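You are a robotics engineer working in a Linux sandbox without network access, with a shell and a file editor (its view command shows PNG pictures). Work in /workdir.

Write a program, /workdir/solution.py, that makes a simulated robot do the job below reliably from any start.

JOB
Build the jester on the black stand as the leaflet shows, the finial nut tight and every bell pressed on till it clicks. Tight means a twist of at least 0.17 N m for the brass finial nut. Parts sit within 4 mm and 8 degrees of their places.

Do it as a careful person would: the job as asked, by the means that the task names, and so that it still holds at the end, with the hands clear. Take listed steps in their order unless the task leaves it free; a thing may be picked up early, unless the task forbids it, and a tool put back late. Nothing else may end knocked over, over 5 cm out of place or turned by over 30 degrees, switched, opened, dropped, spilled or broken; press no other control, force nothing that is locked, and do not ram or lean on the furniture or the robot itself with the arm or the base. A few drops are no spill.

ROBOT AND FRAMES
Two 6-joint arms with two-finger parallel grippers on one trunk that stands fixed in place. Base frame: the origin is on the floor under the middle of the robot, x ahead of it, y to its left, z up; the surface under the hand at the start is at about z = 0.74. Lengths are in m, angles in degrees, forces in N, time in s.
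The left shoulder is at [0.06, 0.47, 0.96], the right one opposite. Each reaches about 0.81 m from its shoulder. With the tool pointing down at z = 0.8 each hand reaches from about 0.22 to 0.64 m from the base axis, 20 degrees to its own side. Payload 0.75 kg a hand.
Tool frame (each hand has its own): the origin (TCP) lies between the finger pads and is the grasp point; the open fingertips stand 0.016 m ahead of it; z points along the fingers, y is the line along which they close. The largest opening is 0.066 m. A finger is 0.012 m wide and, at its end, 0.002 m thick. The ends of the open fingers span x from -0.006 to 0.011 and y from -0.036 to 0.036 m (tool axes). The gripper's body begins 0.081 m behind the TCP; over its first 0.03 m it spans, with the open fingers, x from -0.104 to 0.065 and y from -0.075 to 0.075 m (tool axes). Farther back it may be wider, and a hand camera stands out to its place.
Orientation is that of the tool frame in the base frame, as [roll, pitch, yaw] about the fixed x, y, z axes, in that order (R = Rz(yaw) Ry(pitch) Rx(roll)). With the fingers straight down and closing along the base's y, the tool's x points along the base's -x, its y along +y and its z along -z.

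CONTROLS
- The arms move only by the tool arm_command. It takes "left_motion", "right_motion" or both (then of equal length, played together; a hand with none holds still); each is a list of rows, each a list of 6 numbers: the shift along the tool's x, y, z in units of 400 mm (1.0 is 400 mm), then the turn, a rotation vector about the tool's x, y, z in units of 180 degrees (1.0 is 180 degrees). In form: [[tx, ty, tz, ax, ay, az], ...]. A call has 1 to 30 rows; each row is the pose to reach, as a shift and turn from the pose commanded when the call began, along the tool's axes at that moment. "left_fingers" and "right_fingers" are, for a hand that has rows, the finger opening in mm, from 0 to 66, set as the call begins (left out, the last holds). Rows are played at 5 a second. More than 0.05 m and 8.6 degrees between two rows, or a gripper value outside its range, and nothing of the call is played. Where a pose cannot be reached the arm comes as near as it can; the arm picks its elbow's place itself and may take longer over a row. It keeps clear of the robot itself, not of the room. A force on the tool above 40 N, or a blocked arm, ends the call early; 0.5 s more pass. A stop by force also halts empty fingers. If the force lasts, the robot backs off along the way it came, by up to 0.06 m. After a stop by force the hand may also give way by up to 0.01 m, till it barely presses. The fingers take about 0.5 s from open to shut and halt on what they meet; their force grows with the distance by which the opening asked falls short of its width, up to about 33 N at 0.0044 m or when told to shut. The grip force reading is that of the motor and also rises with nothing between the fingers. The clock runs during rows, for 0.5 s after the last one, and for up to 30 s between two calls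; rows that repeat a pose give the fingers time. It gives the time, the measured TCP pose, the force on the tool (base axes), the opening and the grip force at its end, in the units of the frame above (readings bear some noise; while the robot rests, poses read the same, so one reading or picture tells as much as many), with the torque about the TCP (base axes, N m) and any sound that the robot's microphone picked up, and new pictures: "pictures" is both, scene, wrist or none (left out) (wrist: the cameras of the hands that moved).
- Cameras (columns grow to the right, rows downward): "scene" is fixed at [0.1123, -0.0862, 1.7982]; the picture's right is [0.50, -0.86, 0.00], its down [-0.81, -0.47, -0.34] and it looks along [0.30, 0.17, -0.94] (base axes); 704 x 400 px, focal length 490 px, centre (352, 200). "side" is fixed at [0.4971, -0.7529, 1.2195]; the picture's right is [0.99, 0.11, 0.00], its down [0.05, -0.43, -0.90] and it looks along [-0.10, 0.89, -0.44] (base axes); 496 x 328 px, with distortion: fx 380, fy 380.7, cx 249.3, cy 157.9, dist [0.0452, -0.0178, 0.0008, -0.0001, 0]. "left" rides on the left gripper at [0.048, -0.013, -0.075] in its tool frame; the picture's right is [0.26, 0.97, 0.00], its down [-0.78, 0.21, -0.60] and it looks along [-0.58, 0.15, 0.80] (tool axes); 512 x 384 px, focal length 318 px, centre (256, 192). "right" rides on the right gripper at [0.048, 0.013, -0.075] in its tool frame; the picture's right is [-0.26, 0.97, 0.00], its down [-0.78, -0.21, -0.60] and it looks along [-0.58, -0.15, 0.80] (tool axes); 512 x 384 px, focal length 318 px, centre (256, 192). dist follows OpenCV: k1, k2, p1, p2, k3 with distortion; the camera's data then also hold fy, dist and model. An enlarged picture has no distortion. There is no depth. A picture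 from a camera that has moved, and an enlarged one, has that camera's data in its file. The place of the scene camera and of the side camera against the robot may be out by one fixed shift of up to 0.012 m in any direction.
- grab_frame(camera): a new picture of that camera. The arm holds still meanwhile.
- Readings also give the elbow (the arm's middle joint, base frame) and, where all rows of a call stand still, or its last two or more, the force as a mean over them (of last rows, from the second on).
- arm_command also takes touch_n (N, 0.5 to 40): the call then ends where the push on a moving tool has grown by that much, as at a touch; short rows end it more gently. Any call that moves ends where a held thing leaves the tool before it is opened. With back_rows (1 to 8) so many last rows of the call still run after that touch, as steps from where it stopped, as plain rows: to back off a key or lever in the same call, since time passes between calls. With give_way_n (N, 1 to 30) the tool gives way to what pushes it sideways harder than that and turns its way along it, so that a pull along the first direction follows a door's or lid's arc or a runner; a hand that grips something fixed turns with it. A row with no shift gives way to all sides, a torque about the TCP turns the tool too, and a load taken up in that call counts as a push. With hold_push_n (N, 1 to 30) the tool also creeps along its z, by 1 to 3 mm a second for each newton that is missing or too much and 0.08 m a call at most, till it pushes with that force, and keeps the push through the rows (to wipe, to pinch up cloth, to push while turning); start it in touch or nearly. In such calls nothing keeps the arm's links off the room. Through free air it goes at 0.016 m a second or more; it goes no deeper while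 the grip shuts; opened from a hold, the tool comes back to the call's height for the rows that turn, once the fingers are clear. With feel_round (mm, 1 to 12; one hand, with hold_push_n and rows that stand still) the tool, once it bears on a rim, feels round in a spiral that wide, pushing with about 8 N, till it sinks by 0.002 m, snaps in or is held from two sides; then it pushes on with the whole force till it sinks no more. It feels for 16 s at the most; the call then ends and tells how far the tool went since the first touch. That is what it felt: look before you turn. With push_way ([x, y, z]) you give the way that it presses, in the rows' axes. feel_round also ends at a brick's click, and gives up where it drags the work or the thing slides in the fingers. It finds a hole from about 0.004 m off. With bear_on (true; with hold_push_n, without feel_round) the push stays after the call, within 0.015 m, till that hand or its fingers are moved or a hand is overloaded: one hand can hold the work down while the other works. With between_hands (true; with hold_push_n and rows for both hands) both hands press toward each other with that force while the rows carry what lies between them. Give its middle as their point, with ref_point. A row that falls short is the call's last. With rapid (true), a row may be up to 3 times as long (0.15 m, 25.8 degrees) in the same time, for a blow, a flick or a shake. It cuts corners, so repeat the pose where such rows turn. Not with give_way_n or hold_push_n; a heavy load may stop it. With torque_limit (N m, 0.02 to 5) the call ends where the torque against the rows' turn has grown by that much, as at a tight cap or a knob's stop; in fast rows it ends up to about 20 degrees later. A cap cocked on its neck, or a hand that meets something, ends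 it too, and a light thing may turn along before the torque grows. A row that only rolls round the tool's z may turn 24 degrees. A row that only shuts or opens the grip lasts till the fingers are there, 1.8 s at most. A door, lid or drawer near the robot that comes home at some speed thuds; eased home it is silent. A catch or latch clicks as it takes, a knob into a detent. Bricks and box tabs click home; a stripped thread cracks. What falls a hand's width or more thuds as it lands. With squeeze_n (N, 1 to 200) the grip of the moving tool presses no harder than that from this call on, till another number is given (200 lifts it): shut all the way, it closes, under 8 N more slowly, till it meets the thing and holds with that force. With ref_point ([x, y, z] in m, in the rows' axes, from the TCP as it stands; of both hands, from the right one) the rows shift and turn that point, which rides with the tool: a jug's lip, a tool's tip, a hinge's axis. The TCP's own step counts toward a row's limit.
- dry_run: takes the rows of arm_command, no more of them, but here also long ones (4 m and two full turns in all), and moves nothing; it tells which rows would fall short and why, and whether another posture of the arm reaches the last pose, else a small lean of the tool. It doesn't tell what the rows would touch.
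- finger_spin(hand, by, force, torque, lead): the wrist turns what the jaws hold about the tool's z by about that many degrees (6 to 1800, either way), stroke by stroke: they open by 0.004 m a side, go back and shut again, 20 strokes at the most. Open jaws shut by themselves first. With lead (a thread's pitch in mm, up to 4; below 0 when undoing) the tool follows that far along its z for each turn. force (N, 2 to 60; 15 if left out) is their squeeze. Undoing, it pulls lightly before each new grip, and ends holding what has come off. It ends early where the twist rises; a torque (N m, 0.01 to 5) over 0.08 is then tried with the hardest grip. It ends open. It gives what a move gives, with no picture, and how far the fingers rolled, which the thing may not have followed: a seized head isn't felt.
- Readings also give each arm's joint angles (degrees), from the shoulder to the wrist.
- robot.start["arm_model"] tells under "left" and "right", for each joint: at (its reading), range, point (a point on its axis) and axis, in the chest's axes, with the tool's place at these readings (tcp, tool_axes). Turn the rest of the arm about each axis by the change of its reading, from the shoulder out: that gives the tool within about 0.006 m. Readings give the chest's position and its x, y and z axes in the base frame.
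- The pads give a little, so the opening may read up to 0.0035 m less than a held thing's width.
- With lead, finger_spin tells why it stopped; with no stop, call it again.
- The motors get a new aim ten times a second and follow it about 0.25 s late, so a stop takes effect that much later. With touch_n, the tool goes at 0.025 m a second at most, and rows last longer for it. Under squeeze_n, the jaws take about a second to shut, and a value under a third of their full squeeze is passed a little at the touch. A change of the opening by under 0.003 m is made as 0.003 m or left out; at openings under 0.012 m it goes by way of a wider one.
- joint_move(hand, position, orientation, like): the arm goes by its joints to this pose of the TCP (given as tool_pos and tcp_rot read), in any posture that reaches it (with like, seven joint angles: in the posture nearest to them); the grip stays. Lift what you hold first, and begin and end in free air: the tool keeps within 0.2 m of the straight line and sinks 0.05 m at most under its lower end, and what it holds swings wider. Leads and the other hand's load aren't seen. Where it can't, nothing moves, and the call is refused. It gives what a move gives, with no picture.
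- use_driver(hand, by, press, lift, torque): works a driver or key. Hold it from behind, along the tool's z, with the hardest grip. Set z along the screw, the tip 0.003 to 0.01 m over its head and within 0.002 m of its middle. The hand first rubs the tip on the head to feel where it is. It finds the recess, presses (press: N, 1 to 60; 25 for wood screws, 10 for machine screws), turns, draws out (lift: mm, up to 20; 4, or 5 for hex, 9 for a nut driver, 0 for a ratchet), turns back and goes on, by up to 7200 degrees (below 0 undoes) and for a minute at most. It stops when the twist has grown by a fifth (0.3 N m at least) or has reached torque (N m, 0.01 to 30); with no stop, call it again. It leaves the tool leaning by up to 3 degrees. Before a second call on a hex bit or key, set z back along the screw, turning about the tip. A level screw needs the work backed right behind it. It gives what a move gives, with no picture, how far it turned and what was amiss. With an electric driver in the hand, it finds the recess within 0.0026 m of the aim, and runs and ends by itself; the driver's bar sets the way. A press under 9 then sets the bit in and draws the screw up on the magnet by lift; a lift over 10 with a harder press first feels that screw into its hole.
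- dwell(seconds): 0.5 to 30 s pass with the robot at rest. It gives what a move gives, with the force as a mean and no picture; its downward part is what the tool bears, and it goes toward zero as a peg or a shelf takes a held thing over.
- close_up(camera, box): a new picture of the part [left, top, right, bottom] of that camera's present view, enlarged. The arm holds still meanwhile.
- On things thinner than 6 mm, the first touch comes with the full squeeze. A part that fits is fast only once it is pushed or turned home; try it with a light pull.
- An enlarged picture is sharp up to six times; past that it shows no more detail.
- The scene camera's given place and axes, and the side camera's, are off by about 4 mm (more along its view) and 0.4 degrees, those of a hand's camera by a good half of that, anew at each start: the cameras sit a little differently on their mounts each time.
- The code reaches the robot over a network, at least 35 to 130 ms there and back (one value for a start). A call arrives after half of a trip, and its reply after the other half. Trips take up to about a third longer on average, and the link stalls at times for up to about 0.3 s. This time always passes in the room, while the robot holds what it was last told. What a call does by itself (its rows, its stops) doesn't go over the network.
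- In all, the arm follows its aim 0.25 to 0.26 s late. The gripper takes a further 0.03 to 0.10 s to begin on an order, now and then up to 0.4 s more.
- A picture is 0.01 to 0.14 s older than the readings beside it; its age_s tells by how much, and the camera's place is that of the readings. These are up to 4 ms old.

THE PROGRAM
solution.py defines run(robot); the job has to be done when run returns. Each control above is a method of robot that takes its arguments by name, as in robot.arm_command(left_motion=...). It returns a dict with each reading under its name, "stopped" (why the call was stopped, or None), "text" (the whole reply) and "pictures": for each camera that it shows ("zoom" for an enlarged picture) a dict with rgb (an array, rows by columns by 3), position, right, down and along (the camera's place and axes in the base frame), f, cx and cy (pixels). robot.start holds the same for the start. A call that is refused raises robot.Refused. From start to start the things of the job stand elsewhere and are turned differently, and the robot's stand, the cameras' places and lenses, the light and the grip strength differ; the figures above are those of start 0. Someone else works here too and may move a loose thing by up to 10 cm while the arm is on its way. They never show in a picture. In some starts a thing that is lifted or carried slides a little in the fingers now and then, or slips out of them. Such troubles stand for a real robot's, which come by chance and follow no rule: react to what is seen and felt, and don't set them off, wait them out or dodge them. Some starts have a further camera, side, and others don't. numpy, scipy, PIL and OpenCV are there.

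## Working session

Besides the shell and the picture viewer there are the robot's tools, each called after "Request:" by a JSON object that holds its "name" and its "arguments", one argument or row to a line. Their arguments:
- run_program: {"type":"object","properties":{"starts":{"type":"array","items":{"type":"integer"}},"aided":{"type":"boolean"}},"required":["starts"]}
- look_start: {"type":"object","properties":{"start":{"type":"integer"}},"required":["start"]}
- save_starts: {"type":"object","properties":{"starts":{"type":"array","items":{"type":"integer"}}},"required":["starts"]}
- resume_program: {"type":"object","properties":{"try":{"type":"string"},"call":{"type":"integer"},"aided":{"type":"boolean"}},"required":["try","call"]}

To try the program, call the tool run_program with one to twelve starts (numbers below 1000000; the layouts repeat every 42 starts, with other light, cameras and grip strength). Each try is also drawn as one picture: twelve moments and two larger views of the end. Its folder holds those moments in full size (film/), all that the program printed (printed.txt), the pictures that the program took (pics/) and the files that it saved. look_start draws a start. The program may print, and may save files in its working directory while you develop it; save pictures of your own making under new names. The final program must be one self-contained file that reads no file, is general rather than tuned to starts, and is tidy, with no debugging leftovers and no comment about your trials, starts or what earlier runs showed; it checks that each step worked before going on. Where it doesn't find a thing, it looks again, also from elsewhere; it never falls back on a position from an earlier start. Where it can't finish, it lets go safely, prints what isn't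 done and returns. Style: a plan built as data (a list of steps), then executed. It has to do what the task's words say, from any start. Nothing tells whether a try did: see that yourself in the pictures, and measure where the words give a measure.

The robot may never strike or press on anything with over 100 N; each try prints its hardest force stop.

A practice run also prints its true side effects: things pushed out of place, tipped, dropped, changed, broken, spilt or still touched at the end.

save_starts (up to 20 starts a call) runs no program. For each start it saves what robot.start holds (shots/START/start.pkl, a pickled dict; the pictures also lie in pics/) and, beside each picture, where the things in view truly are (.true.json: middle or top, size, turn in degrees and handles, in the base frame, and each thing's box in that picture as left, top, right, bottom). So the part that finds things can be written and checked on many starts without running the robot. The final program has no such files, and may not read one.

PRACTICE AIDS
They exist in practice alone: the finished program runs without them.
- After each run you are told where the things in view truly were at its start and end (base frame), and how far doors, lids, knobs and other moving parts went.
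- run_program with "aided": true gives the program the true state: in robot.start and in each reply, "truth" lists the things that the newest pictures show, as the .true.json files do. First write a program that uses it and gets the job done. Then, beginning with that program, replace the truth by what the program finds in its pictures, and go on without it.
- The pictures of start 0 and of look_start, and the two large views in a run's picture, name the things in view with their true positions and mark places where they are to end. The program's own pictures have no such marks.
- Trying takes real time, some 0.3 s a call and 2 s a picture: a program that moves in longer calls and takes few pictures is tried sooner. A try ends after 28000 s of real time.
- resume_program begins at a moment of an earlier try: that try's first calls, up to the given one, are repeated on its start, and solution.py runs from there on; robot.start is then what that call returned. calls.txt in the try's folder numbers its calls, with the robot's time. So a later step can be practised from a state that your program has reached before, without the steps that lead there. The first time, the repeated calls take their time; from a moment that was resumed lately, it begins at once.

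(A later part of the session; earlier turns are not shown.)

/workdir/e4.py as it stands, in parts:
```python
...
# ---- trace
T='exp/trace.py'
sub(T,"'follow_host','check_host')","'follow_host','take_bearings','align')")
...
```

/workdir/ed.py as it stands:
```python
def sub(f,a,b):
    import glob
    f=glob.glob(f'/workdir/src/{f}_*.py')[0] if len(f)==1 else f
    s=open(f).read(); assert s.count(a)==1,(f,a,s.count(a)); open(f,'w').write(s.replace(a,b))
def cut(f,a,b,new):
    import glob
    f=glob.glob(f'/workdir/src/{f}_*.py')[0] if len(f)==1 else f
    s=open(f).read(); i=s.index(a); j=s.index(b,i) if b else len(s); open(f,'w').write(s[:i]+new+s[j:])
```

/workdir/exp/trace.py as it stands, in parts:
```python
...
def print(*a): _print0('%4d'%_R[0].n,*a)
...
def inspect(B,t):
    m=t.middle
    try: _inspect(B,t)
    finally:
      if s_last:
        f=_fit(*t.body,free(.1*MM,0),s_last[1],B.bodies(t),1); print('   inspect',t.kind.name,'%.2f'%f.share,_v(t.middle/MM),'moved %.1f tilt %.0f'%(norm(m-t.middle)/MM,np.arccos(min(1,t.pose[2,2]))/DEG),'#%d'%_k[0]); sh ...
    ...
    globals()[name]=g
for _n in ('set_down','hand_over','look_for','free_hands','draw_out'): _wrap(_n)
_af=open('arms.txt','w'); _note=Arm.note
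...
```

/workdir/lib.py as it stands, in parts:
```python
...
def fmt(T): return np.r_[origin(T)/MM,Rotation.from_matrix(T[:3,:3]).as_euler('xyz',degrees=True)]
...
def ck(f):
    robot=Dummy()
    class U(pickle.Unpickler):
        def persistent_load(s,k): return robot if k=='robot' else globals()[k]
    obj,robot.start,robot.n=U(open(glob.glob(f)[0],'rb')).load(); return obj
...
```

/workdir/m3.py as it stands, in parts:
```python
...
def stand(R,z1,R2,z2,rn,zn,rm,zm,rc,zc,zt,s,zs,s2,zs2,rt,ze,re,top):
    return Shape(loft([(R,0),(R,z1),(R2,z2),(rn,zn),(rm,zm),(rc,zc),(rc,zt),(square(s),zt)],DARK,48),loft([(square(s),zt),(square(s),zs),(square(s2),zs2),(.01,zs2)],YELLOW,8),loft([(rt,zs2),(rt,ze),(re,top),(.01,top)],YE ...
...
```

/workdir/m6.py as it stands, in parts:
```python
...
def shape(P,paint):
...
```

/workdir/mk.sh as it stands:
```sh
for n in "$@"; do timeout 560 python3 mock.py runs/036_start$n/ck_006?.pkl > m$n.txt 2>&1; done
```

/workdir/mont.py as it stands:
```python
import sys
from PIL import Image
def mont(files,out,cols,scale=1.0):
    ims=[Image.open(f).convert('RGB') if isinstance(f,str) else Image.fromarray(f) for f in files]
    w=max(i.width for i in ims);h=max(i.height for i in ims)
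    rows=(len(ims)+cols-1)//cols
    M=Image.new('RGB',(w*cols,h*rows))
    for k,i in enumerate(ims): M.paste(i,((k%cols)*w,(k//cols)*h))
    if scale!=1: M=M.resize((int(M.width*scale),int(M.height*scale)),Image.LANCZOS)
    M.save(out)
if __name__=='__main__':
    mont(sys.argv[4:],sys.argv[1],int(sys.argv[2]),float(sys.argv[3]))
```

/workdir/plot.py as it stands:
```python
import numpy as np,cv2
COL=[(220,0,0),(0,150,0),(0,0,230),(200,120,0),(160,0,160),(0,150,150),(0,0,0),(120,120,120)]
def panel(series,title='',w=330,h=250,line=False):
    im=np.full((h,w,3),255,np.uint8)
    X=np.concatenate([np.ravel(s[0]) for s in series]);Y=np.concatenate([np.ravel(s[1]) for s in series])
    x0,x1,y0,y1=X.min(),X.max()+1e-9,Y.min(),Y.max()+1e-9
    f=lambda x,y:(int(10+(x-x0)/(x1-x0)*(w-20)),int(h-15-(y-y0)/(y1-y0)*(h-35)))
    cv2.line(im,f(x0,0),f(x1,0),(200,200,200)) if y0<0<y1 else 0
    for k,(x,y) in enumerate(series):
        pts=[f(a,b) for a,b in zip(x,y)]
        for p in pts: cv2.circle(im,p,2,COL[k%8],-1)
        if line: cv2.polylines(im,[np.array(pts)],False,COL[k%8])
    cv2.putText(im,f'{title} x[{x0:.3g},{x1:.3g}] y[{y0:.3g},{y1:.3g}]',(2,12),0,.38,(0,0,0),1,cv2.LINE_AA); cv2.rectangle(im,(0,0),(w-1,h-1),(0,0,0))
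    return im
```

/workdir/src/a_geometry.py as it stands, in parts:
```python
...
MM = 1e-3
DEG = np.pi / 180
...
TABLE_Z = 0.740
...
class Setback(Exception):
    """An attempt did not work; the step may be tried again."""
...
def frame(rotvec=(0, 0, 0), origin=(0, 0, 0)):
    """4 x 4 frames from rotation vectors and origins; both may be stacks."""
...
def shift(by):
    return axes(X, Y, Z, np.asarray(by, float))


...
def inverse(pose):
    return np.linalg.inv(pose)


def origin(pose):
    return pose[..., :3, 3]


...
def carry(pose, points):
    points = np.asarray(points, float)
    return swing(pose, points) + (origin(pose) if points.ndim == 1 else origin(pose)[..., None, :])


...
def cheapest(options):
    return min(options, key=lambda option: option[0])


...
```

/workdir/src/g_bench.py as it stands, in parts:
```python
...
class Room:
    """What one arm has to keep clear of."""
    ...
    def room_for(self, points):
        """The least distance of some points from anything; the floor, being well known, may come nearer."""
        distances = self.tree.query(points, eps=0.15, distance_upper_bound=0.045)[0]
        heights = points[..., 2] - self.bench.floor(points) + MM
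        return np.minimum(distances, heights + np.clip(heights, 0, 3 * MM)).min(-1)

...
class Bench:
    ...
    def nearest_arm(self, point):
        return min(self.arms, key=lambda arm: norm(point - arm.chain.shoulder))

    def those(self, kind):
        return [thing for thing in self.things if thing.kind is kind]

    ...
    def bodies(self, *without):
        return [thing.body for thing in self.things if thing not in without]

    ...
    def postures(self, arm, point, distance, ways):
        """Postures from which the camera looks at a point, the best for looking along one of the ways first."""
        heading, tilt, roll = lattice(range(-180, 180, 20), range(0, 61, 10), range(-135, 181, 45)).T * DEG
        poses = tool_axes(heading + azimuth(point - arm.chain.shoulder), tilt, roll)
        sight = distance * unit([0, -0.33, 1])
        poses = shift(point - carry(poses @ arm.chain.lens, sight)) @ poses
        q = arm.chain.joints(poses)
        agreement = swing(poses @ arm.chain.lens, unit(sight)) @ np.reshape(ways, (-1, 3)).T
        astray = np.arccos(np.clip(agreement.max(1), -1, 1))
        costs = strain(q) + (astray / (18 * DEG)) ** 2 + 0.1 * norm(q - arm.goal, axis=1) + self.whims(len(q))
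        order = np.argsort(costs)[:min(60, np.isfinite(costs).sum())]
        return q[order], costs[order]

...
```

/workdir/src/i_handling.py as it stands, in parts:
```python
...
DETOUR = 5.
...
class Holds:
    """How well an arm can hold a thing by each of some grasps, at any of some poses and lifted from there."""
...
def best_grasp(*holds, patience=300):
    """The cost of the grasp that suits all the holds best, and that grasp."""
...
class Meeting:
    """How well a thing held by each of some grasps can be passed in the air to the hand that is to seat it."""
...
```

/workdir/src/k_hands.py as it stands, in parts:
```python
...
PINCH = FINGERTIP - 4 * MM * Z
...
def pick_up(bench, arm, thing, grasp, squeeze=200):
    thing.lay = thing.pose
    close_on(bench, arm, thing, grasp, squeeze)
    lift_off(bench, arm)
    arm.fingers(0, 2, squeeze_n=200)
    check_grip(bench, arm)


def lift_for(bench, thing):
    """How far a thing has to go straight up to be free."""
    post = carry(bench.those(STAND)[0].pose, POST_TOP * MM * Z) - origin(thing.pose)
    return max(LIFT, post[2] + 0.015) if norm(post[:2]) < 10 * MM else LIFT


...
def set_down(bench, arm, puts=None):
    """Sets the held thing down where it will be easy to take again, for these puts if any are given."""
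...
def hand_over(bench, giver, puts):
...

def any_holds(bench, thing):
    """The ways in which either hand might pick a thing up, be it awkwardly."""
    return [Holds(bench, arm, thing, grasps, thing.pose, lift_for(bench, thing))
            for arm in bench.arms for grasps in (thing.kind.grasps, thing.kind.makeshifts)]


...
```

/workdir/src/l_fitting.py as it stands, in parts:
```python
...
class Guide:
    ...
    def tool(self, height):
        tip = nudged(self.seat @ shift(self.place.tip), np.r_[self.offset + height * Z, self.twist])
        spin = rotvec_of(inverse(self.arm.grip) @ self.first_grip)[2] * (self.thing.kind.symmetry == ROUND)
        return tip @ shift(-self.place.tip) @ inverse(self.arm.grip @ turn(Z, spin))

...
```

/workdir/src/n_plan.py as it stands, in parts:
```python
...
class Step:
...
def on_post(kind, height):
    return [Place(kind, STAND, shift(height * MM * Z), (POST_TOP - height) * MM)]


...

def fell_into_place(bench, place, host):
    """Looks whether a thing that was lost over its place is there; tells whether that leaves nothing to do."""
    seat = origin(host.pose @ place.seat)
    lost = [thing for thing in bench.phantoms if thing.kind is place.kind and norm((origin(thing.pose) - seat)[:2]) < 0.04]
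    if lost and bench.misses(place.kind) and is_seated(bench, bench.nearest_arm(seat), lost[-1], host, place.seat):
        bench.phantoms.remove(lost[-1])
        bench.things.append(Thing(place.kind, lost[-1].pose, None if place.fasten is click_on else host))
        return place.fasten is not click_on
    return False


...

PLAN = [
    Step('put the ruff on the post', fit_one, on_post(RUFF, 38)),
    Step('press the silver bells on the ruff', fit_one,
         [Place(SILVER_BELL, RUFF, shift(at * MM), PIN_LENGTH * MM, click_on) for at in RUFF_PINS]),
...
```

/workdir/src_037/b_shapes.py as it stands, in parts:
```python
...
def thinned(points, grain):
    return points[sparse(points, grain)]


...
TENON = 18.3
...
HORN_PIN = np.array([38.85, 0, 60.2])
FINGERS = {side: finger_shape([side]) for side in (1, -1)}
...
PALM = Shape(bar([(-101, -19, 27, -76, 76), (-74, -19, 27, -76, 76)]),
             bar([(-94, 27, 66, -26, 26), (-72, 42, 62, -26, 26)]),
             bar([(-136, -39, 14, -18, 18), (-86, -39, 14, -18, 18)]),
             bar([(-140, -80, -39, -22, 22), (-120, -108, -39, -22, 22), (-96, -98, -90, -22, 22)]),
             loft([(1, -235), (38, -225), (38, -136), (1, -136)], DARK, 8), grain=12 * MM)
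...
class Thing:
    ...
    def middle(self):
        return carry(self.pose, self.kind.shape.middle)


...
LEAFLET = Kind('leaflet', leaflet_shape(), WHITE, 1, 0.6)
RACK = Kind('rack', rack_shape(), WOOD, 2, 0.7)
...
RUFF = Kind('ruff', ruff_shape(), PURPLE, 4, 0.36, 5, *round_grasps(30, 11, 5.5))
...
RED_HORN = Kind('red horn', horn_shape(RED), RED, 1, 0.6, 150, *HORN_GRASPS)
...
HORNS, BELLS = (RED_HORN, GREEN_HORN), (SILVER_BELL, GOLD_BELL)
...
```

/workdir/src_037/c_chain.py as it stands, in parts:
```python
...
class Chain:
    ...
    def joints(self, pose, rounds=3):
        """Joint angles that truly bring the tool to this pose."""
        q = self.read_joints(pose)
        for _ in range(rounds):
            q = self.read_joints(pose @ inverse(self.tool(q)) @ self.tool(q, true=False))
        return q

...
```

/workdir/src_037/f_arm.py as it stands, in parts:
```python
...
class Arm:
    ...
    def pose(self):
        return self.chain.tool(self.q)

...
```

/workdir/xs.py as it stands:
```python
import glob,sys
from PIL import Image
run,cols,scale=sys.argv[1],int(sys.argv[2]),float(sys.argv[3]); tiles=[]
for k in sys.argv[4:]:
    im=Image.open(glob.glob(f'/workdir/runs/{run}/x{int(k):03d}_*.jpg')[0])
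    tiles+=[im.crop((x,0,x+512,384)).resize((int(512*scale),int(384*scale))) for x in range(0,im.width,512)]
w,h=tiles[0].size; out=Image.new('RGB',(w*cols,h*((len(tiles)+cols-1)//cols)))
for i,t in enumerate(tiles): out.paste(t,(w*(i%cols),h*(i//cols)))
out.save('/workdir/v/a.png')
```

```bash
cd /workdir && cat > e5.py <<'EOF'
from ed import *
cut('k','def any_holds(',None,'''def easiest_pick(bench, thing):
    """The cost, the grasp and the arm for just getting hold of a thing, be it awkwardly."""
    return cheapest((*best_grasp(Holds(bench, arm, thing, grasps, thing.pose, lift_for(bench, thing))), arm)
                    for arm in bench.arms for grasps in (thing.kind.grasps, thing.kind.makeshifts))


def relay(bench, thing, puts=None):
    """Moves a thing to a handier place on the mat."""
    cost, grasp, arm = easiest_pick(bench, thing)
    if cost == np.inf:
        raise Setback('neither hand can get hold of the %s' % thing.kind.name)
    pick_up(bench, arm, thing, grasp, 12)
    set_down(bench, arm, puts)


def fetch(bench, thing, seats, rise, sight_seat):
    """Gets a thing into a hand that can seat it, by way of the other hand or the mat if need be; returns that arm."""
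    kind = thing.kind
    for detour in DETOUR * np.array([1, 3, 20, 20]):
        inspect(bench, thing)
        picks = {arm: Holds(bench, arm, thing, kind.grasps, thing.pose, lift_for(bench, thing)) for arm in bench.arms}
        puts = {arm: Holds(bench, arm, thing, kind.grasps, seats, rise) for arm in bench.arms}
        put_cost, _, fitter = cheapest((*best_grasp(puts[arm]), arm) for arm in bench.arms)
        if put_cost == np.inf:
            raise Setback('neither hand can bring the %s to its place' % kind.name)
        ways = [(*best_grasp(picks[arm], puts[arm]), arm, arm) for arm in bench.arms]
        if kind in HORNS and cheapest(ways)[0] > DETOUR:
            ways += [(*best_grasp(picks[giver], Meeting(bench, thing, kind.grasps, puts[taker]), patience=50), giver, taker)
                     for giver, taker in itertools.permutations(bench.arms) if picks[giver].costs.min() < np.inf]
        cost, grasp, picker, arm = cheapest(ways)
        if cost < DETOUR or cost < easiest_pick(bench, thing)[0] + put_cost + detour:
            sight_seat(arm)
            pick_up(bench, picker, thing, grasp)
            if picker is not arm:
                hand_over(bench, picker, puts[arm])
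            return arm
        relay(bench, thing, puts[fitter])
    raise Setback('the %s does not come to lie handily' % kind.name)
''')
sub('n','def fell_into_place(','''def clear_space(bench, place, stand):
    """Moves aside the small things that the ruff would cover, unless that proves too hard."""
    def is_covered(thing):
        skin = carry(inverse(stand.pose) @ thing.pose, thing.kind.shape.skin)
        return thing.kind.lean > 90 and norm(skin[:, :2], axis=1).min() < place.kind.shape.radius + 8 * MM

    for thing in list(filter(is_covered, bench.things)) * (bench.setbacks < 4):
        inspect(bench, thing)
        if is_covered(thing):
            relay(bench, thing)


def fell_into_place(''')
sub('n','''PLAN = [
''','''PLAN = [
    Step('clear the space round the stand', clear_space, on_post(RUFF, 38)),
''')
sub('exp/trace.py',"'set_down','hand_over'","'relay','set_down','hand_over'")
EOF
python3 e5.py && (sh mk.sh 1 & sh mk.sh 7; wait); cat m1.txt m7.txt
```

```text
===== runs/036_start1/ck_0061.pkl

  r red horn lean 35 SET DOWNTraceback (most recent call last):
  File "/workdir/mock.py", line 66, in <module>
    for f in sys.argv[1:]: print('=====',f); go(ck(f))
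                                             ~~^^^^^^^
  File "/workdir/mock.py", line 64, in go
    G['Bench']=type('B',(),{'__new__':lambda c,r:B,'park':Bench.park}); t0=time.time(); G['run'](R); print('\ncalls',R.n,'%.0fs'%(time.time()-t0)); G['Bench']=Bench
                                                                                        ~~~~~~~~^^^
  File "/workdir/src/n_plan.py", line 170, in run
    while to_do and carry_out(bench, to_do[0]):
                    ~~~~~~~~~^^^^^^^^^^^^^^^^^
  File "/workdir/src/n_plan.py", line 164, in carry_out
    return all(persist(bench, step.action, *job) for job in jobs)
  File "/workdir/src/n_plan.py", line 164, in <genexpr>
    return all(persist(bench, step.action, *job) for job in jobs)
               ~~~~~~~^^^^^^^^^^^^^^^^^^^^^^^^^^
  File "/workdir/src/n_plan.py", line 152, in persist
    action(bench, *arguments)
    ~~~~~~^^^^^^^^^^^^^^^^^^^
  File "/workdir/src/n_plan.py", line 72, in clear_space
    relay(bench, thing)
    ~~~~~^^^^^^^^^^^^^^
  File "/workdir/src/k_hands.py", line 182, in relay
    set_down(bench, arm, puts)
    ~~~~~~~~^^^^^^^^^^^^^^^^^^
  File "/workdir/mock.py", line 52, in sd
    t=a.held; _sd(B,a,*x); print(' at',(t.middle/MM).round(),q5.opts(B,t,x[0].poses,x[0].rise) if x and t.kind in HORNS else '',end='')
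                                                                         ^^^^^^^^^^
AttributeError: 'NoneType' object has no attribute 'poses'
===== runs/036_start7/ck_0061.pkl
Done: clear the space round the stand

  l ruff lean 30 put lean 30Done: put the ruff on the post

  l silver bell lean 28 put lean 38 witness az -109 el 26 d 0.21
  r silver bell lean 17 put lean 23 witness az 87 el 35 d 0.21
  r silver bell lean 3 SET DOWN at [367.  26. 760.] 
  l silver bell lean 7 put lean 7 witness az -95 el 26 d 0.21
  l silver bell lean 9 put lean 15 witness az -99 el 24 d 0.21Done: press the silver bells on the ruff

  l frill lean 22 put lean 23Done: put the frill on the post

  l head lean 5 put lean 7Done: put the head on the post

  l crown lean 7 put lean 7Done: put the crown on the post

  l nut lean 7 put lean 8 witness az -77 el 16 d 0.21Done: set the nut on the thread
The nut is tight with 0.30 N m
Done: screw the nut tight

  r red horn lean 46 put lean 44 witness az 107 el 22 d 0.16 witness az 164 el 40 d 0.16
  r green horn lean 17 SET DOWN at [ 336. -124.  756.] pick 4.3/2.1 put 1.0/1.9 both 6.6/inf meet 6.1/25.5 rough 1.7 6s
  r green horn lean 12 PASS
  l green horn lean 30 put lean 31 witness az -88 el 49 d 0.27 witness az -31 el 53 d 0.27
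  r green horn lean 30 PASS
  l green horn lean 40 put lean 40 witness az -102 el 35 d 0.27 witness az -161 el 26 d 0.21
  r red horn lean 36 SET DOWN at [ 336. -124.  758.] pick 1.5/0.9 put 1.1/1.6 both 2.5/2.6 meet 3.9/inf rough 1.3 4s
  l red horn lean 38
    [ vantage:219 < choose_vantages:160 < line_up:150 < fit_one:94 < persist:152 < <genexpr>:164 ] put lean 54 witness az -106 el 58 d 0.27Done: stand the horns in the crown

  r gold bell lean 43 put lean 45 witness az 110 el 36 d 0.16
  r gold bell lean 5 SET DOWN at [ 321. -109.  759.] 
  l gold bell lean 22 put lean 23 witness az -90 el 24 d 0.21
  l gold bell lean 18 put lean 15 witness az -113 el 31 d 0.21
  l gold bell lean 13 put lean 7 witness az -93 el 15 d 0.16Done: press the gold bells on the horns

calls 1264 94s
```

```bash
cd /workdir && sed -i 's/if x and t.kind in HORNS/if x and x[0] and t.kind in HORNS/' mock.py && sed -i 's/\[:min(60, np.isfinite(costs).sum())\]/[:min(150, np.isfinite(costs).sum())]/' src/g_bench.py && (sh mk.sh 1 4 & sh mk.sh 2 7; wait); grep -h "horn\|calls\|\[ [a-z]\|Setb\|Error" m1.txt m2.txt m4.txt m7.txt | cut -c1-170
```

```text
  r red horn lean 35 SET DOWN at [372. -46. 756.] Done: clear the space round the stand
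  r green horn lean 14 put lean 81 witness az 108 el 34 d 0.16 witness az 173 el 40 d 0.16
  r red horn lean 6 PASS
  l red horn lean 41 put lean 26 witness az -81 el 26 d 0.21 witness az -127 el 44 d 0.21
  r red horn lean 39 SET DOWN at [357.  74. 761.] pick 1.3/2.0 put 1.4/1.2 both inf/inf meet 8.3/5.3 rough 1.6 9s
  l red horn lean 28 PASS
  r red horn lean 36 put lean 21 witness az 76 el 31 d 0.21 witness az 127 el 45 d 0.27
  r green horn lean 33 put lean 89 witness az 86 el 31 d 0.21 witness az 59 el 44 d 0.21Done: stand the horns in the crown
  r gold bell lean 12 put lean 15 witness az 99 el 24 d 0.21Done: press the gold bells on the horns
calls 1287 78s
  r green horn lean 13 PASS
  l green horn lean 28 put lean 51 witness az -93 el 35 d 0.21 witness az -142 el 39 d 0.21
  r red horn lean 29 SET DOWN at [409. -63. 756.] pick 3.2/2.2 put 1.1/2.5 both inf/inf meet 5.8/8.8 rough 1.7 3s
  r red horn lean 6 PASS
  l red horn lean 39 put lean 39 witness az -60 el 21 d 0.27 witness az -124 el 47 d 0.21
    [ relay:180 < fetch:206 < fit_one:92 < persist:152 < <genexpr>:164 < carry_out:164 ]Setback: neither hand can get hold of the red horn
    [ relay:180 < fetch:206 < fit_one:92 < persist:152 < <genexpr>:164 < carry_out:164 ]Setback: neither hand can get hold of the red horn
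    [ relay:180 < fetch:206 < fit_one:92 < persist:152 < <genexpr>:164 < carry_out:164 ]Setback: neither hand can get hold of the red horn
    [ relay:180 < fetch:206 < fit_one:92 < persist:152 < <genexpr>:164 < carry_out:164 ]Setback: neither hand can get hold of the red horn
    [ relay:180 < fetch:206 < fit_one:92 < persist:152 < <genexpr>:164 < carry_out:164 ]Setback: neither hand can get hold of the red horn
    [ relay:180 < fetch:206 < fit_one:92 < persist:152 < <genexpr>:164 < carry_out:164 ]Setback: neither hand can get hold of the red horn
    [ relay:180 < fetch:206 < fit_one:92 < persist:152 < <genexpr>:164 < carry_out:164 ]Setback: neither hand can get hold of the red horn
    [ relay:180 < fetch:206 < fit_one:92 < persist:152 < <genexpr>:164 < carry_out:164 ]Setback: neither hand can get hold of the red horn
    [ relay:180 < fetch:206 < fit_one:92 < persist:152 < <genexpr>:164 < carry_out:164 ]Setback: neither hand can get hold of the red horn
    [ relay:180 < fetch:206 < fit_one:92 < persist:152 < <genexpr>:164 < carry_out:164 ]Setback: neither hand can get hold of the red horn
    [ relay:180 < fetch:206 < fit_one:92 < persist:152 < <genexpr>:164 < carry_out:164 ]Setback: neither hand can get hold of the red horn
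    [ relay:180 < fetch:206 < fit_one:92 < persist:152 < <genexpr>:164 < carry_out:164 ]Setback: neither hand can get hold of the red horn
Not done: stand the horns in the crown
Not done: press the gold bells on the horns
calls 1040 66s
  r red horn lean 14 put lean 79 witness az 89 el 35 d 0.21 witness az 130 el 39 d 0.21
  r green horn lean 17 put lean 18 witness az 103 el 26 d 0.21 witness az 42 el 59 d 0.21
  r green horn lean 4 put lean 90 witness az 89 el 34 d 0.21 witness az 145 el 35 d 0.21
  r red horn lean 37 SET DOWN at [342.  95. 756.] pick 2.0/3.4 put 2.5/0.9 both inf/inf meet 13.4/5.4 rough 1.6 6s
  l red horn lean 6 PASS
  r red horn lean 35 put lean 13 witness az 86 el 31 d 0.21 witness az 149 el 56 d 0.21Done: stand the horns in the crown
  r gold bell lean 3 put lean 0 witness az 94 el 24 d 0.21Done: press the gold bells on the horns
calls 1157 99s
  r red horn lean 46 put lean 44 witness az 107 el 22 d 0.16 witness az 164 el 40 d 0.16
  r green horn lean 17 SET DOWN at [ 336. -124.  756.] pick 4.3/2.1 put 1.0/1.9 both 6.6/inf meet 6.1/25.5 rough 1.7 6s
  r green horn lean 12 PASS
  l green horn lean 30 put lean 31 witness az -88 el 49 d 0.27 witness az -31 el 53 d 0.27
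  r green horn lean 30 PASS
  l green horn lean 40 put lean 40 witness az -102 el 35 d 0.27 witness az -161 el 26 d 0.21
  r red horn lean 36 SET DOWN at [ 336. -124.  758.] pick 1.5/0.9 put 1.1/1.6 both 2.5/2.6 meet 3.9/inf rough 1.3 4s
  l red horn lean 38 put lean 54 witness az -106 el 58 d 0.27 witness az -106 el 58 d 0.27Done: stand the horns in the crown
  l gold bell lean 13 put lean 7 witness az -93 el 15 d 0.16Done: press the gold bells on the horns
calls 1265 101s
```

```bash
cd /workdir && cat > q9.py <<'EOF'
from lib import *
for f in sorted(glob.glob('runs/03[67]_start*/ck_00[67]?.pkl')):
    B=ck(f); B.setbacks=0; B.dice=np.random.default_rng(0); out=[]
    for t in B.things:
        if t.kind.grasps is None: continue
        a=B.nearest_arm(t.middle); d=norm(t.middle-a.chain.shoulder)
        if d>.60: out.append('%s %s d %.0f cost %.1f'%(t.kind.name,(t.middle/MM).round(),d/MM,easiest_pick(B,t)[0]))
    print(f.split('/')[1],*out,sep='\n     ',flush=True)
EOF
timeout 550 python3 q9.py; grep -n "horn" runs/036_start2/log.txt | head -30
```

```text
036_start0
     green horn [ 545. -150.  796.] d 603 cost 0.8
     red horn [ 606. -237.  756.] d 628 cost 1.5
     green horn [ 632. -205.  753.] d 664 cost 2.0
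     silver bell [400.   0. 760.] d 614 cost 0.9
036_start1
     red horn [ 510. -104.  764.] d 612 cost 3.0
     green horn [ 670. -391.  747.] d 651 cost 2.3
     red horn [ 639. -141.  754.] d 697 cost 3.3
     green horn [ 638. -186.  761.] d 674 cost 1.7
036_start10
     red horn [ 600. -106.  756.] d 682 cost 4.5
     green horn [ 637. -148.  748.] d 694 cost 1.5
     red horn [563.  14. 756.] d 709 cost 2.9
036_start11
     green horn [ 634. -158.  750.] d 686 cost 1.6
     red horn [ 635. -116.  755.] d 706 cost 6.0
     green horn [ 609. -306.  751.] d 610 cost 1.4
036_start2
     red horn [ 670. -111.  756.] d 736 cost 8.9
     green horn [ 705. -185.  751.] d 735 cost 3.5
     red horn [684. -59. 750.] d 776 cost inf
     silver bell [481. -61. 759.] d 620 cost 1.1
036_start3
     red horn [580. -35. 754.] d 709 cost 5.2
     green horn [ 583. -106.  756.] d 669 cost 10.9
036_start4
     red horn [574. -29. 755.] d 708 cost 2.6
036_start5
     red horn [ 588. -101.  761.] d 674 cost 2.9
     green horn [ 574. -148.  757.] d 639 cost 3.3
     red horn [570.  51. 756.] d 691 cost 2.9
     green horn [ 641. -247.  748.] d 658 cost 2.2
036_start6
     red horn [ 605. -119.  755.] d 680 cost 2.6
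     green horn [556.  53. 756.] d 679 cost 2.3
     red horn [593. 112. 757.] d 674 cost 2.3
     green horn [ 613. -245.  756.] d 631 cost 2.3
     silver bell [485.  38. 760.] d 639 cost 1.4
036_start7
     red horn [525. -66. 796.] d 638 cost 0.9
     green horn [578. -37. 756.] d 705 cost 8.7
     red horn [594.  31. 752.] d 722 cost 4.3
     green horn [ 576. -160.  755.] d 636 cost 17.5
036_start8
     red horn [ 567. -162.  756.] d 627 cost 2.6
     green horn [604. -81. 753.] d 700 cost 3.6
036_start9
     red horn [ 588. -163.  756.] d 643 cost 2.6
     green horn [582. -91. 756.] d 676 cost 12.9
037_start0
     green horn [ 545. -150.  797.] d 603 cost 0.8
     red horn [ 606. -237.  756.] d 628 cost 1.6
     green horn [ 632. -205.  753.] d 664 cost 2.0
     silver bell [401.  -1. 759.] d 614 cost 0.9
037_start12
     red horn [590. -44. 756.] d 710 cost 3.6
     red horn [ 596. -156.  755.] d 654 cost 2.6
     green horn [ 619. -316.  747.] d 618 cost 1.8
037_start13
     green horn [513.  54. 756.] d 648 cost 2.4
     red horn [ 693. -121.  745.] d 754 cost 5.4
     green horn [557.  90. 757.] d 658 cost 1.7
     gold bell [457. -42. 759.] d 617 cost 0.9
037_start14
     red horn [ 587. -121.  756.] d 664 cost 3.0
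     red horn [ 597. -257.  751.] d 615 cost 1.4
037_start15
     red horn [569. -69. 756.] d 679 cost 3.8
     red horn [ 646. -127.  747.] d 712 cost 4.3
037_start16
     red horn [575. -60. 747.] d 692 cost 20.7
     green horn [ 584. -174.  757.] d 636 cost 2.3
     red horn [570.  48. 756.] d 693 cost 2.8
     green horn [ 575. -244.  747.] d 602 cost 1.1
037_start4
     red horn [574. -29. 753.] d 708 cost 2.5
037_start43
     red horn [490. -98. 766.] d 601 cost 2.6
     green horn [ 653. -382.  748.] d 636 cost 2.3
     red horn [ 621. -132.  754.] d 686 cost 3.3
     green horn [ 619. -171.  750.] d 668 cost 1.9
037_start48
     red horn [ 594. -119.  756.] d 671 cost 2.7
     green horn [543.  52. 756.] d 670 cost 2.1
     red horn [582. 112. 756.] d 665 cost 2.4
     green horn [ 601. -246.  756.] d 620 cost 2.2
     silver bell [473.  38. 760.] d 630 cost 1.5
037_start5
     red horn [ 588. -101.  761.] d 674 cost 2.6
     green horn [ 574. -148.  756.] d 640 cost 3.1
     red horn [571.  51. 756.] d 691 cost 2.9
     green horn [ 642. -247.  748.] d 658 cost 2.2
037_start50
     red horn [ 581. -158.  757.] d 640 cost 2.6
     red horn [ 587. -266.  753.] d 602 cost 1.8
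     green horn [616. -76. 753.] d 712 cost 3.6
037_start7
     red horn [525. -66. 796.] d 638 cost 0.9
     green horn [ 576. -160.  753.] d 636 cost 20.5
     red horn [594.  31. 753.] d 722 cost 4.2
     green horn [578. -37. 757.] d 705 cost 6.6
455:1443 FIT green horn t 2779 real 2912
456:1453    inspect green horn 0.45 [577.4 -422.0 747.4] moved 1.3 tilt 90 #216
459:1463   take right green horn cost 0.5 w 17/27 lean 12 tilt 1 [2.0 -0.6 16.4]
460:1470    close_on green horn 0.40 [0.4 -0.2 -0.2 -0.2 0.1 -0.1] #219
465:1480   take left green horn cost 0.7 w 13/21 lean 29 tilt 26 [28.2 0.1 41.5]
466:1486    close_on green horn 0.65 [-0.2 2.5 1.5 0.4 -1.3 1.3] #222
470:1510    align green horn 0.35 [1.4 -0.8 -0.3 -0.0 0.0 0.0] #225
472:1510    align green horn 0.42 [-0.5 0.4 0.4 -0.0 -0.0 0.0] #226
482:1537    is_seated green horn 0.46 [-0.3 0.0 1.2 1.4 0.9 0.3] #228
483:1538 CHECKPOINT 1538 green horn
484:1538 FIT red horn t 2977 real 3115
485:1548    inspect red horn 0.60 [670.0 -111.3 756.5] moved 0.4 tilt 90 #229
486:1548   take right red horn cost 3.6 w 17/25 lean 30 tilt 25 [-2.0 -3.2 8.6]
487:1553    close_on red horn 0.59 [0.4 0.1 -0.1 0.3 0.1 -0.2] #230
493:1565 Setback: the red horn is not where it was
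496:1569 FIT red horn t 3036 real 3166
498:1599    inspect red horn 0.53 [690.2 -66.0 748.1] moved 9.6 tilt 92 #231
499:1599 Setback: neither hand can get hold of the red horn
```

```bash
cd /workdir && cat > q9.py <<'EOF'
from lib import *
f=sorted(glob.glob('runs/036_start2/ck_*.pkl'))[-1]; print(f)
B=ck(f); B.setbacks=0; B.dice=np.random.default_rng(0)
a=B.arms[1]; c=a.chain; print(c.upper,c.fore,c.hand,c.shoulder,c.crook/DEG)
print([ (j,r) for j,r in zip(range(7),B.robot.start['arm_model']['right']['range'])])
for t in B.things:
    if t.kind in HORNS and not t.host or t.kind in (RACK,LEAFLET): print(t.kind.name,fmt(t.pose),t.middle/MM)
t=max((t for t in B.those(RED_HORN) if not t.host),key=lambda t:t.middle[1])
print('tenon',carry(t.pose,-TENON*MM*Z)/MM,'pin',carry(t.pose,HORN_PIN*MM)/MM)
for G in (t.kind.grasps,t.kind.makeshifts):
    T=t.pose@G.frame
    low=(T[...,2,:3]@PALM.quads[:,0].T).min(-1)+T[...,2,3]
    w=norm(origin(T)-c.hand*T[:,:3,2]-c.shoulder,axis=1)
    ok=low>TABLE_Z+6*MM
    room=Room(B,a,B.bodies(t))
    fr=np.min([room.room_for(carry(T@shift(s*G.opening[:,None]/2*Y),thinned(FINGERS[s].points,8*MM))) for s in FINGERS],0)
    idx=np.nonzero(ok&(fr>0))[0]; idx=idx[np.argsort(w[idx])][:12]
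    q=c.joints(T[idx])
    for k,qq in zip(idx,q): print('w %.0f low %.0f fr %.1f lean %.0f cost %.1f'%(w[k]/MM,(low[k]-TABLE_Z)/MM,fr[k]/MM,np.arccos(-T[k,2,2])/DEG,G.cost[k]),qq/DEG,carry(G.frame[k],PINCH)/MM,'miss',norm(origin(c.tool(qq)-T[k]))/MM)
    print()
EOF
timeout 550 python3 q9.py; ls runs/036_start2/x23*
```

```text
runs/036_start2/ck_1599s.pkl
0.3058996730956083 0.2999670148533002 0.19972208190382956 [ 0.06 -0.47  0.96] 11.231590086207852
[(0, [-175.0, 175.0]), (1, [-104.0, 70.0]), (2, [0.0, 0.0]), (3, [2.0, 178.0]), (4, [-175.0, 175.0]), (5, [-105.0, 126.0]), (6, [-175.0, 175.0])]
rack [ 579.1  -177.82  749.      0.      0.   -179.99] [ 579.1  -177.82  761.01]
leaflet [745.83  97.37 740.     0.     0.     6.47] [822.83 106.11 870.  ]
green horn [ 725.41 -205.16  747.23  -84.68   -3.69   82.76] [ 704.58 -184.62  750.54]
red horn [700.58 -93.53 749.7   92.37   1.91 163.26] [690.17 -66.04 748.14]
red horn [792.89  -6.45 725.01  16.44 -14.31 -95.27] [785.22 -17.63 751.14]
tenon [797.65 -11.25 708.  ] pin [773.77 -28.16 790.56]
w 688 low 12 fr 1.5 lean 53 cost 1.6 [  33.5    84.93   11.23   -2.29   30.67 -115.1 ] [16.29 -0.55 35.08] miss 75.88795938756769
w 689 low 17 fr 0.7 lean 65 cost 2.5 [ 24.67  86.48  11.23  59.08  37.93 -60.48] [34.55 -0.34 46.42] miss 74.4831105222138
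w 690 low 12 fr 1.6 lean 53 cost 1.6 [33.02 84.68 11.23 -1.53 30.91 63.96] [16.29 -0.55 35.08] miss 77.57227430076998
w 692 low 6 fr 0.9 lean 59 cost 0.9 [ 38.94  85.97  11.23 -44.4   36.07 -64.49] [21.98 -0.4  38.75] miss 81.11743540212541
w 697 low 13 fr 1.2 lean 52 cost 1.1 [ 36.68  84.48  11.23 -26.79  36.53  97.16] [15.97 -0.51 35.  ] miss 86.23470522765184
w 698 low 13 fr 1.2 lean 52 cost 1.1 [ 37.18  84.71  11.23 -27.48  36.55 -81.93] [15.97 -0.51 35.  ] miss 86.47131161478008
w 700 low 21 fr 1.9 lean 48 cost 1.3 [  34.34   83.53   11.23   -7.17   37.71 -100.2 ] [16.23 -0.5  35.17] miss 87.8921898985932
w 701 low 21 fr 1.6 lean 48 cost 1.3 [33.83 83.36 11.23 -6.53 37.82 78.95] [16.23 -0.5  35.17] miss 88.92646305072272
w 702 low 9 fr 1.4 lean 55 cost 1.2 [ 38.09  85.61  11.23 -36.55  36.32  90.55] [ 9.96 -0.56 30.05] miss 91.3446950237638
w 703 low 18 fr 1.2 lean 65 cost 2.1 [ 23.27  86.35  11.23  62.46  44.88 -73.94] [34.59 -0.24 46.37] miss 88.10527958242353
w 706 low 21 fr 2.0 lean 48 cost 1.7 [  36.1    84.11   11.23  -17.51   38.82 -106.22] [10.17 -0.55 30.27] miss 95.09228846753314
w 708 low 20 fr 0.8 lean 48 cost 1.7 [ 35.66  83.81  11.23 -16.93  38.97  72.98] [10.17 -0.55 30.27] miss 96.56889540941212

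w 645 low 8 fr 7.2 lean 69 cost 5.7 [ 33.02  87.89  11.23 -17.12  12.39 151.45] [41.43 -3.64 54.85] miss 32.9451703971665
w 646 low 15 fr 4.9 lean 69 cost 5.6 [ 32.72  87.62  11.23 -10.48  11.71  35.36] [41.33 -3.41 54.64] miss 33.74097819244587
w 646 low 7 fr 7.2 lean 69 cost 5.7 [ 33.48  87.52  11.23 -18.43  12.88 -27.14] [41.43 -3.64 54.85] miss 34.18828201379629
w 646 low 9 fr 5.5 lean 69 cost 6.6 [ 33.56  87.52  11.23 -25.03  13.47  77.54] [41.31 -3.72 54.9 ] miss 34.26101088566442
w 647 low 14 fr 6.5 lean 70 cost 4.4 [ 34.3   87.66  11.23 -33.56  13.79  15.57] [41.04 -3.59 54.76] miss 35.19334309965097
w 647 low 15 fr 5.0 lean 69 cost 4.4 [ 31.1   87.5   11.23  21.87  12.97 -47.03] [41.69 -3.12 54.49] miss 34.43834690140629
w 648 low 7 fr 4.8 lean 69 cost 4.5 [ 33.01  87.93  11.23 -17.13  12.34 151.46] [39.91 -1.96 53.79] miss 35.385263972989385
w 648 low 14 fr 2.4 lean 69 cost 3.8 [ 32.71  87.67  11.23 -10.49  11.67  35.37] [39.77 -1.74 53.62] miss 36.1872460235384
w 648 low 23 fr 6.4 lean 67 cost 4.6 [ 33.52  86.87  11.23 -18.61  15.36  22.13] [41.19 -3.39 54.87] miss 36.396238942556295
w 648 low 13 fr 3.4 lean 68 cost 6.6 [30.37 87.28 11.23 27.07 14.61 18.21] [41.99 -3.21 54.63] miss 35.52798348817505
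w 649 low 7 fr 5.7 lean 68 cost 5.8 [ 30.29  87.27  11.23  32.    15.6  -84.8 ] [42.09 -3.11 54.59] miss 35.669093956200626
w 649 low 6 fr 4.7 lean 69 cost 4.5 [ 33.46  87.57  11.23 -18.44  12.83 -27.13] [39.91 -1.96 53.79] miss 36.62365450749627

runs/036_start2/x230_close_on.jpg
runs/036_start2/x231_inspect.jpg
```

```bash
cd /workdir && sed -i 's/^t=max.*/t=min((t for t in B.those(RED_HORN) if not t.host),key=lambda t:norm(t.middle-[.685,-.06,.75]))/' q9.py && python3 q9.py | tail -30; sed -i 's/^f=sorted(glob.glob(.runs\/036_start2\/ck_\*.pkl.))\[-1\]/f=sorted(glob.glob("runs\/036_start2\/ck_*.pkl"))[0]/' q9.py; python3 q9.py; sed -n 484,500p runs/036_start2/log.txt; python3 xs.py 036_start2 1 1 229 230 231
```

```text
green horn [ 725.41 -205.16  747.23  -84.68   -3.69   82.76] [ 704.58 -184.62  750.54]
red horn [700.58 -93.53 749.7   92.37   1.91 163.26] [690.17 -66.04 748.14]
red horn [792.89  -6.45 725.01  16.44 -14.31 -95.27] [785.22 -17.63 751.14]
tenon [ 695.29 -111.04  750.46] pin [680.8  -24.78 745.92]
w 625 low 14 fr 0.0 lean 50 cost 1.4 [ 23.77  85.58  11.23  41.56  48.4  -80.09] [0.31 0.56 9.13] miss 9.797636625667387
w 629 low 26 fr 0.6 lean 41 cost 1.2 [ 25.88  83.75  11.23  26.58  50.84 111.88] [0.32 0.44 9.44] miss 14.874370723091412
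w 631 low 31 fr 0.1 lean 41 cost 1.2 [ 26.35  83.39  11.23  26.15  50.96 -67.38] [0.32 0.44 9.44] miss 16.488689948972016
w 640 low 46 fr 0.7 lean 33 cost 1.0 [ 28.56  81.95  11.23  12.98  55.63 122.64] [0.27 0.21 9.71] miss 26.59100511663593
w 643 low 46 fr 0.3 lean 33 cost 1.0 [ 29.03  81.68  11.23  12.65  55.79 -56.73] [0.27 0.21 9.71] miss 29.23956796919161
w 648 low 20 fr 5.3 lean 48 cost 1.4 [ 22.39  84.72  11.23  43.37  57.56 -72.41] [0.2  0.58 9.14] miss 32.772589219910046
w 656 low 31 fr 5.8 lean 38 cost 1.2 [ 24.23  82.85  11.23  30.94  61.05 116.25] [0.22 0.46 9.45] miss 41.09186649040288
w 657 low 55 fr 0.9 lean 26 cost 0.8 [ 31.21  80.69  11.23   1.59  62.02 130.98] [ 0.19 -0.13  9.9 ] miss 43.753462115847704
w 658 low 37 fr 5.3 lean 38 cost 1.2 [ 24.64  82.48  11.23  30.67  61.16 -63.13] [0.22 0.46 9.45] miss 43.317609079214165
w 660 low 54 fr 0.7 lean 26 cost 0.8 [ 31.67  80.52  11.23   1.36  62.18 -48.5 ] [ 0.19 -0.13  9.9 ] miss 47.288775935129536
w 667 low 56 fr 0.4 lean 25 cost 0.8 [ 29.84  80.6   11.23   8.6   64.03 114.69] [ 1.97 -0.13 16.55] miss 54.10710979317176
w 669 low 55 fr 0.2 lean 25 cost 0.8 [ 30.36  80.43  11.23   8.36  64.12 -64.72] [ 1.97 -0.13 16.55] miss 56.23543290790028

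w 566 low 11 fr 8.7 lean 56 cost 6.0 [ 28.28  65.02  56.71  70.58   8.2  -69.09] [  2.57   3.12 -14.97] miss 0.00024825860227870624
w 568 low 10 fr 7.3 lean 56 cost 4.2 [ 28.31  65.68  55.61  67.72   8.34 -66.17] [  1.44   1.74 -13.22] miss 0.00027788278655605804
w 568 low 14 fr 6.6 lean 53 cost 5.6 [30.62 64.91 55.27  1.07  6.45 -6.52] [  2.79   3.21 -14.36] miss 0.0004675151459738957
w 571 low 12 fr 3.4 lean 53 cost 5.3 [30.62 65.58 54.15  1.02  6.9  -6.47] [  1.5    1.73 -12.81] miss 0.0004481221967122195
w 573 low 14 fr 2.5 lean 52 cost 5.4 [ 33.48  65.87  52.7  -44.4   13.45  33.13] [  3.04   3.12 -13.66] miss 0.00010523117560562352
w 575 low 8 fr 2.2 lean 51 cost 4.6 [ 33.95  66.38  51.26 -44.41  17.33 149.39] [  2.9    3.01 -13.26] miss 0.00012694008238284913
w 578 low 13 fr 3.9 lean 47 cost 4.8 [ 29.15  66.07  50.21  15.65  16.84 138.08] [  2.17   3.41 -14.12] miss 0.0004102913918663048
w 579 low 7 fr 0.1 lean 51 cost 3.0 [ 34.53  67.59  49.01 -43.06  18.44 -31.75] [  1.37   1.43 -12.07] miss 0.0001369518150975861
w 579 low 20 fr 0.0 lean 48 cost 4.6 [ 33.39  66.72  49.04 -30.32  19.68 178.23] [  2.69   3.2  -13.26] miss 0.00016941213835333966
w 580 low 11 fr 0.6 lean 47 cost 3.0 [ 29.17  66.79  49.06  15.23  17.26 138.52] [  1.11   1.74 -12.59] miss 0.0004087252966981017
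w 581 low 20 fr 1.9 lean 47 cost 4.2 [ 27.91  66.65  48.95  26.49  19.14 105.61] [  1.96   3.39 -14.28] miss 0.00041660359964945263
w 581 low 23 fr 5.5 lean 47 cost 4.8 [ 29.49  66.5   48.39  13.77  18.11 -39.79] [  2.17   3.41 -14.12] miss 0.0004029927795402139

runs/036_start2/ck_0061.pkl
0.3058996730956083 0.2999670148533002 0.19972208190382956 [ 0.06 -0.47  0.96] 11.231590086207852
[(0, [-175.0, 175.0]), (1, [-104.0, 70.0]), (2, [0.0, 0.0]), (3, [2.0, 178.0]), (4, [-175.0, 175.0]), (5, [-105.0, 126.0]), (6, [-175.0, 175.0])]
rack [ 579.1  -177.82  749.      0.      0.   -179.99] [ 579.1  -177.82  761.01]
leaflet [745.83  97.37 740.     0.     0.     6.47] [822.83 106.11 870.  ]
red horn [ 672.05 -140.71  757.83  -89.94    5.35   41.92] [ 669.73 -111.41  756.18]
green horn [ 725.41 -205.16  747.23  -84.68   -3.69   82.76] [ 704.58 -184.62  750.54]
red horn [689.56 -87.86 746.58 -48.62  32.87  64.74] [683.72 -59.19 749.81]
green horn [ 605.92 -420.83  739.9    68.39    3.92 -130.6 ] [ 577.42 -420.73  747.25]
tenon [699.18 -99.66 736.42] pin [671.85 -19.54 758.91]
w 644 low 23 fr 0.9 lean 45 cost 1.3 [25.63 83.64 11.23 39.24 59.22 99.08] [14.69 -0.24 34.39] miss 30.133688587102267
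w 644 low 33 fr 0.5 lean 45 cost 1.3 [ 26.08  83.25  11.23  38.92  59.25 -80.23] [14.69 -0.24 34.39] miss 30.65786571369815
w 648 low 47 fr 0.6 lean 36 cost 0.9 [ 28.26  81.63  11.23  26.18  61.2  108.51] [15.01 -0.19 34.48] miss 35.449527459411556
w 650 low 49 fr 0.9 lean 36 cost 0.9 [ 28.74  81.31  11.23  25.89  61.27 -70.84] [15.01 -0.19 34.48] miss 36.919360241930946
w 652 low 26 fr 0.2 lean 43 cost 0.9 [24.63 83.29 11.23 39.69 63.27 95.19] [ 9.02 -0.19 29.43] miss 37.76662089166985
w 652 low 35 fr 0.5 lean 43 cost 0.9 [ 25.09  82.91  11.23  39.43  63.28 -84.16] [ 9.02 -0.19 29.43] miss 37.908634444764445
w 653 low 18 fr 0.6 lean 53 cost 1.3 [ 22.66  85.17  11.23  51.99  63.88 -92.8 ] [ 8.73 -0.24 29.29] miss 39.042562154508566
w 654 low 51 fr 0.3 lean 34 cost 0.7 [ 27.31  81.37  11.23  27.15  64.35 103.74] [ 9.37 -0.09 29.47] miss 40.775500587776264
w 655 low 51 fr 0.5 lean 34 cost 0.7 [ 27.8   81.07  11.23  26.9   64.39 -75.62] [ 9.37 -0.09 29.47] miss 41.80081625217292
w 658 low 66 fr 0.6 lean 27 cost 0.6 [ 31.04  80.11  11.23  14.06  64.87 116.84] [15.35 -0.09 34.45] miss 45.91490139132545
w 660 low 64 fr 1.3 lean 27 cost 0.6 [ 31.53  79.89  11.23  13.82  64.97 -62.57] [15.35 -0.09 34.45] miss 48.25075688631102
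w 661 low 67 fr 0.4 lean 26 cost 0.5 [ 30.16  79.93  11.23  15.14  67.02 111.61] [ 9.72  0.06 29.37] miss 48.63228525361078

w 576 low 10 fr 1.0 lean 52 cost 2.6 [ 36.96  66.73  49.98 -38.91  14.28 150.72] [ 8.56  0.85 33.99] miss 0.0001706114908640082
w 577 low 12 fr 0.9 lean 57 cost 6.4 [ 28.31  67.43  50.83  71.06  20.52 -97.41] [ 1.54  0.51 25.8 ] miss 0.000264801251793195
w 578 low 10 fr 0.7 lean 52 cost 2.6 [ 37.58  67.16  48.86 -38.62  15.17 -29.3 ] [ 8.56  0.85 33.99] miss 0.00017407496800937847
w 580 low 10 fr 0.2 lean 52 cost 2.9 [ 36.64  67.86  47.72 -26.35  13.45 136.78] [15.58  0.86 39.25] miss 0.00015069036299954967
w 582 low 9 fr 0.1 lean 52 cost 2.9 [ 37.27  68.21  46.76 -27.    14.25 -42.27] [15.58  0.86 39.25] miss 0.00015911807343561653
w 586 low 15 fr 0.8 lean 51 cost 4.8 [29.66 68.68 45.25 45.04 22.8  92.79] [ 7.28  0.18 32.98] miss 0.00044738013919067753
w 587 low 25 fr 0.9 lean 51 cost 4.8 [ 30.14  68.68  44.38  43.08  23.13 -84.88] [ 7.28  0.18 32.98] miss 0.00046065769194588737
w 587 low 18 fr 1.6 lean 47 cost 5.9 [ 29.98  68.15  44.41  32.35  24.47 121.14] [ 2.04  0.01 26.33] miss 0.0004721695278680954
w 589 low 19 fr 0.3 lean 49 cost 2.6 [28.5  69.19 43.28 42.64 26.52 73.21] [ 1.96  0.   26.04] miss 0.0004472360064189846
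w 590 low 14 fr 0.6 lean 51 cost 2.5 [ 40.39  70.85  40.56 -47.25  29.06 159.25] [ 9.32  0.81 34.34] miss 0.0002927936952524685
w 590 low 30 fr 0.8 lean 47 cost 5.9 [ 30.33  68.62  42.5   30.31  25.53 -56.46] [ 2.04  0.01 26.33] miss 0.0004835682530829563
w 591 low 27 fr 0.3 lean 44 cost 2.4 [ 31.97  68.48  41.88  13.38  25.75 102.37] [ 2.58  0.   26.61] miss 0.0004482413158933657

1538 FIT red horn t 2977 real 3115
1548    inspect red horn 0.60 [670.0 -111.3 756.5] moved 0.4 tilt 90 #229
1548   take right red horn cost 3.6 w 17/25 lean 30 tilt 25 [-2.0 -3.2 8.6]
1553    close_on red horn 0.59 [0.4 0.1 -0.1 0.3 0.1 -0.2] #230
1561    shut w 15.7 [-1.0 -0.0 1.2]
1562    >> 1562 stopped in row 4 (right hand): the held thing left the tool; the commanded pose is now the measured one
1562 Setback: the right arm was stopped: stopped in row 4 (right hand): the held thing left the tool; the commanded pose is now the measured one
1562 CHECKPOINT 1562 setback
1562   free_hands
1565 Setback: the red horn is not where it was
1565 CHECKPOINT 1565 setback
1565   free_hands
1569 FIT red horn t 3036 real 3166
1569   look_for
1599    inspect red horn 0.53 [690.2 -66.0 748.1] moved 9.6 tilt 92 #231
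1599 Setback: neither hand can get hold of the red horn
1599 CHECKPOINT 1599 setback
```

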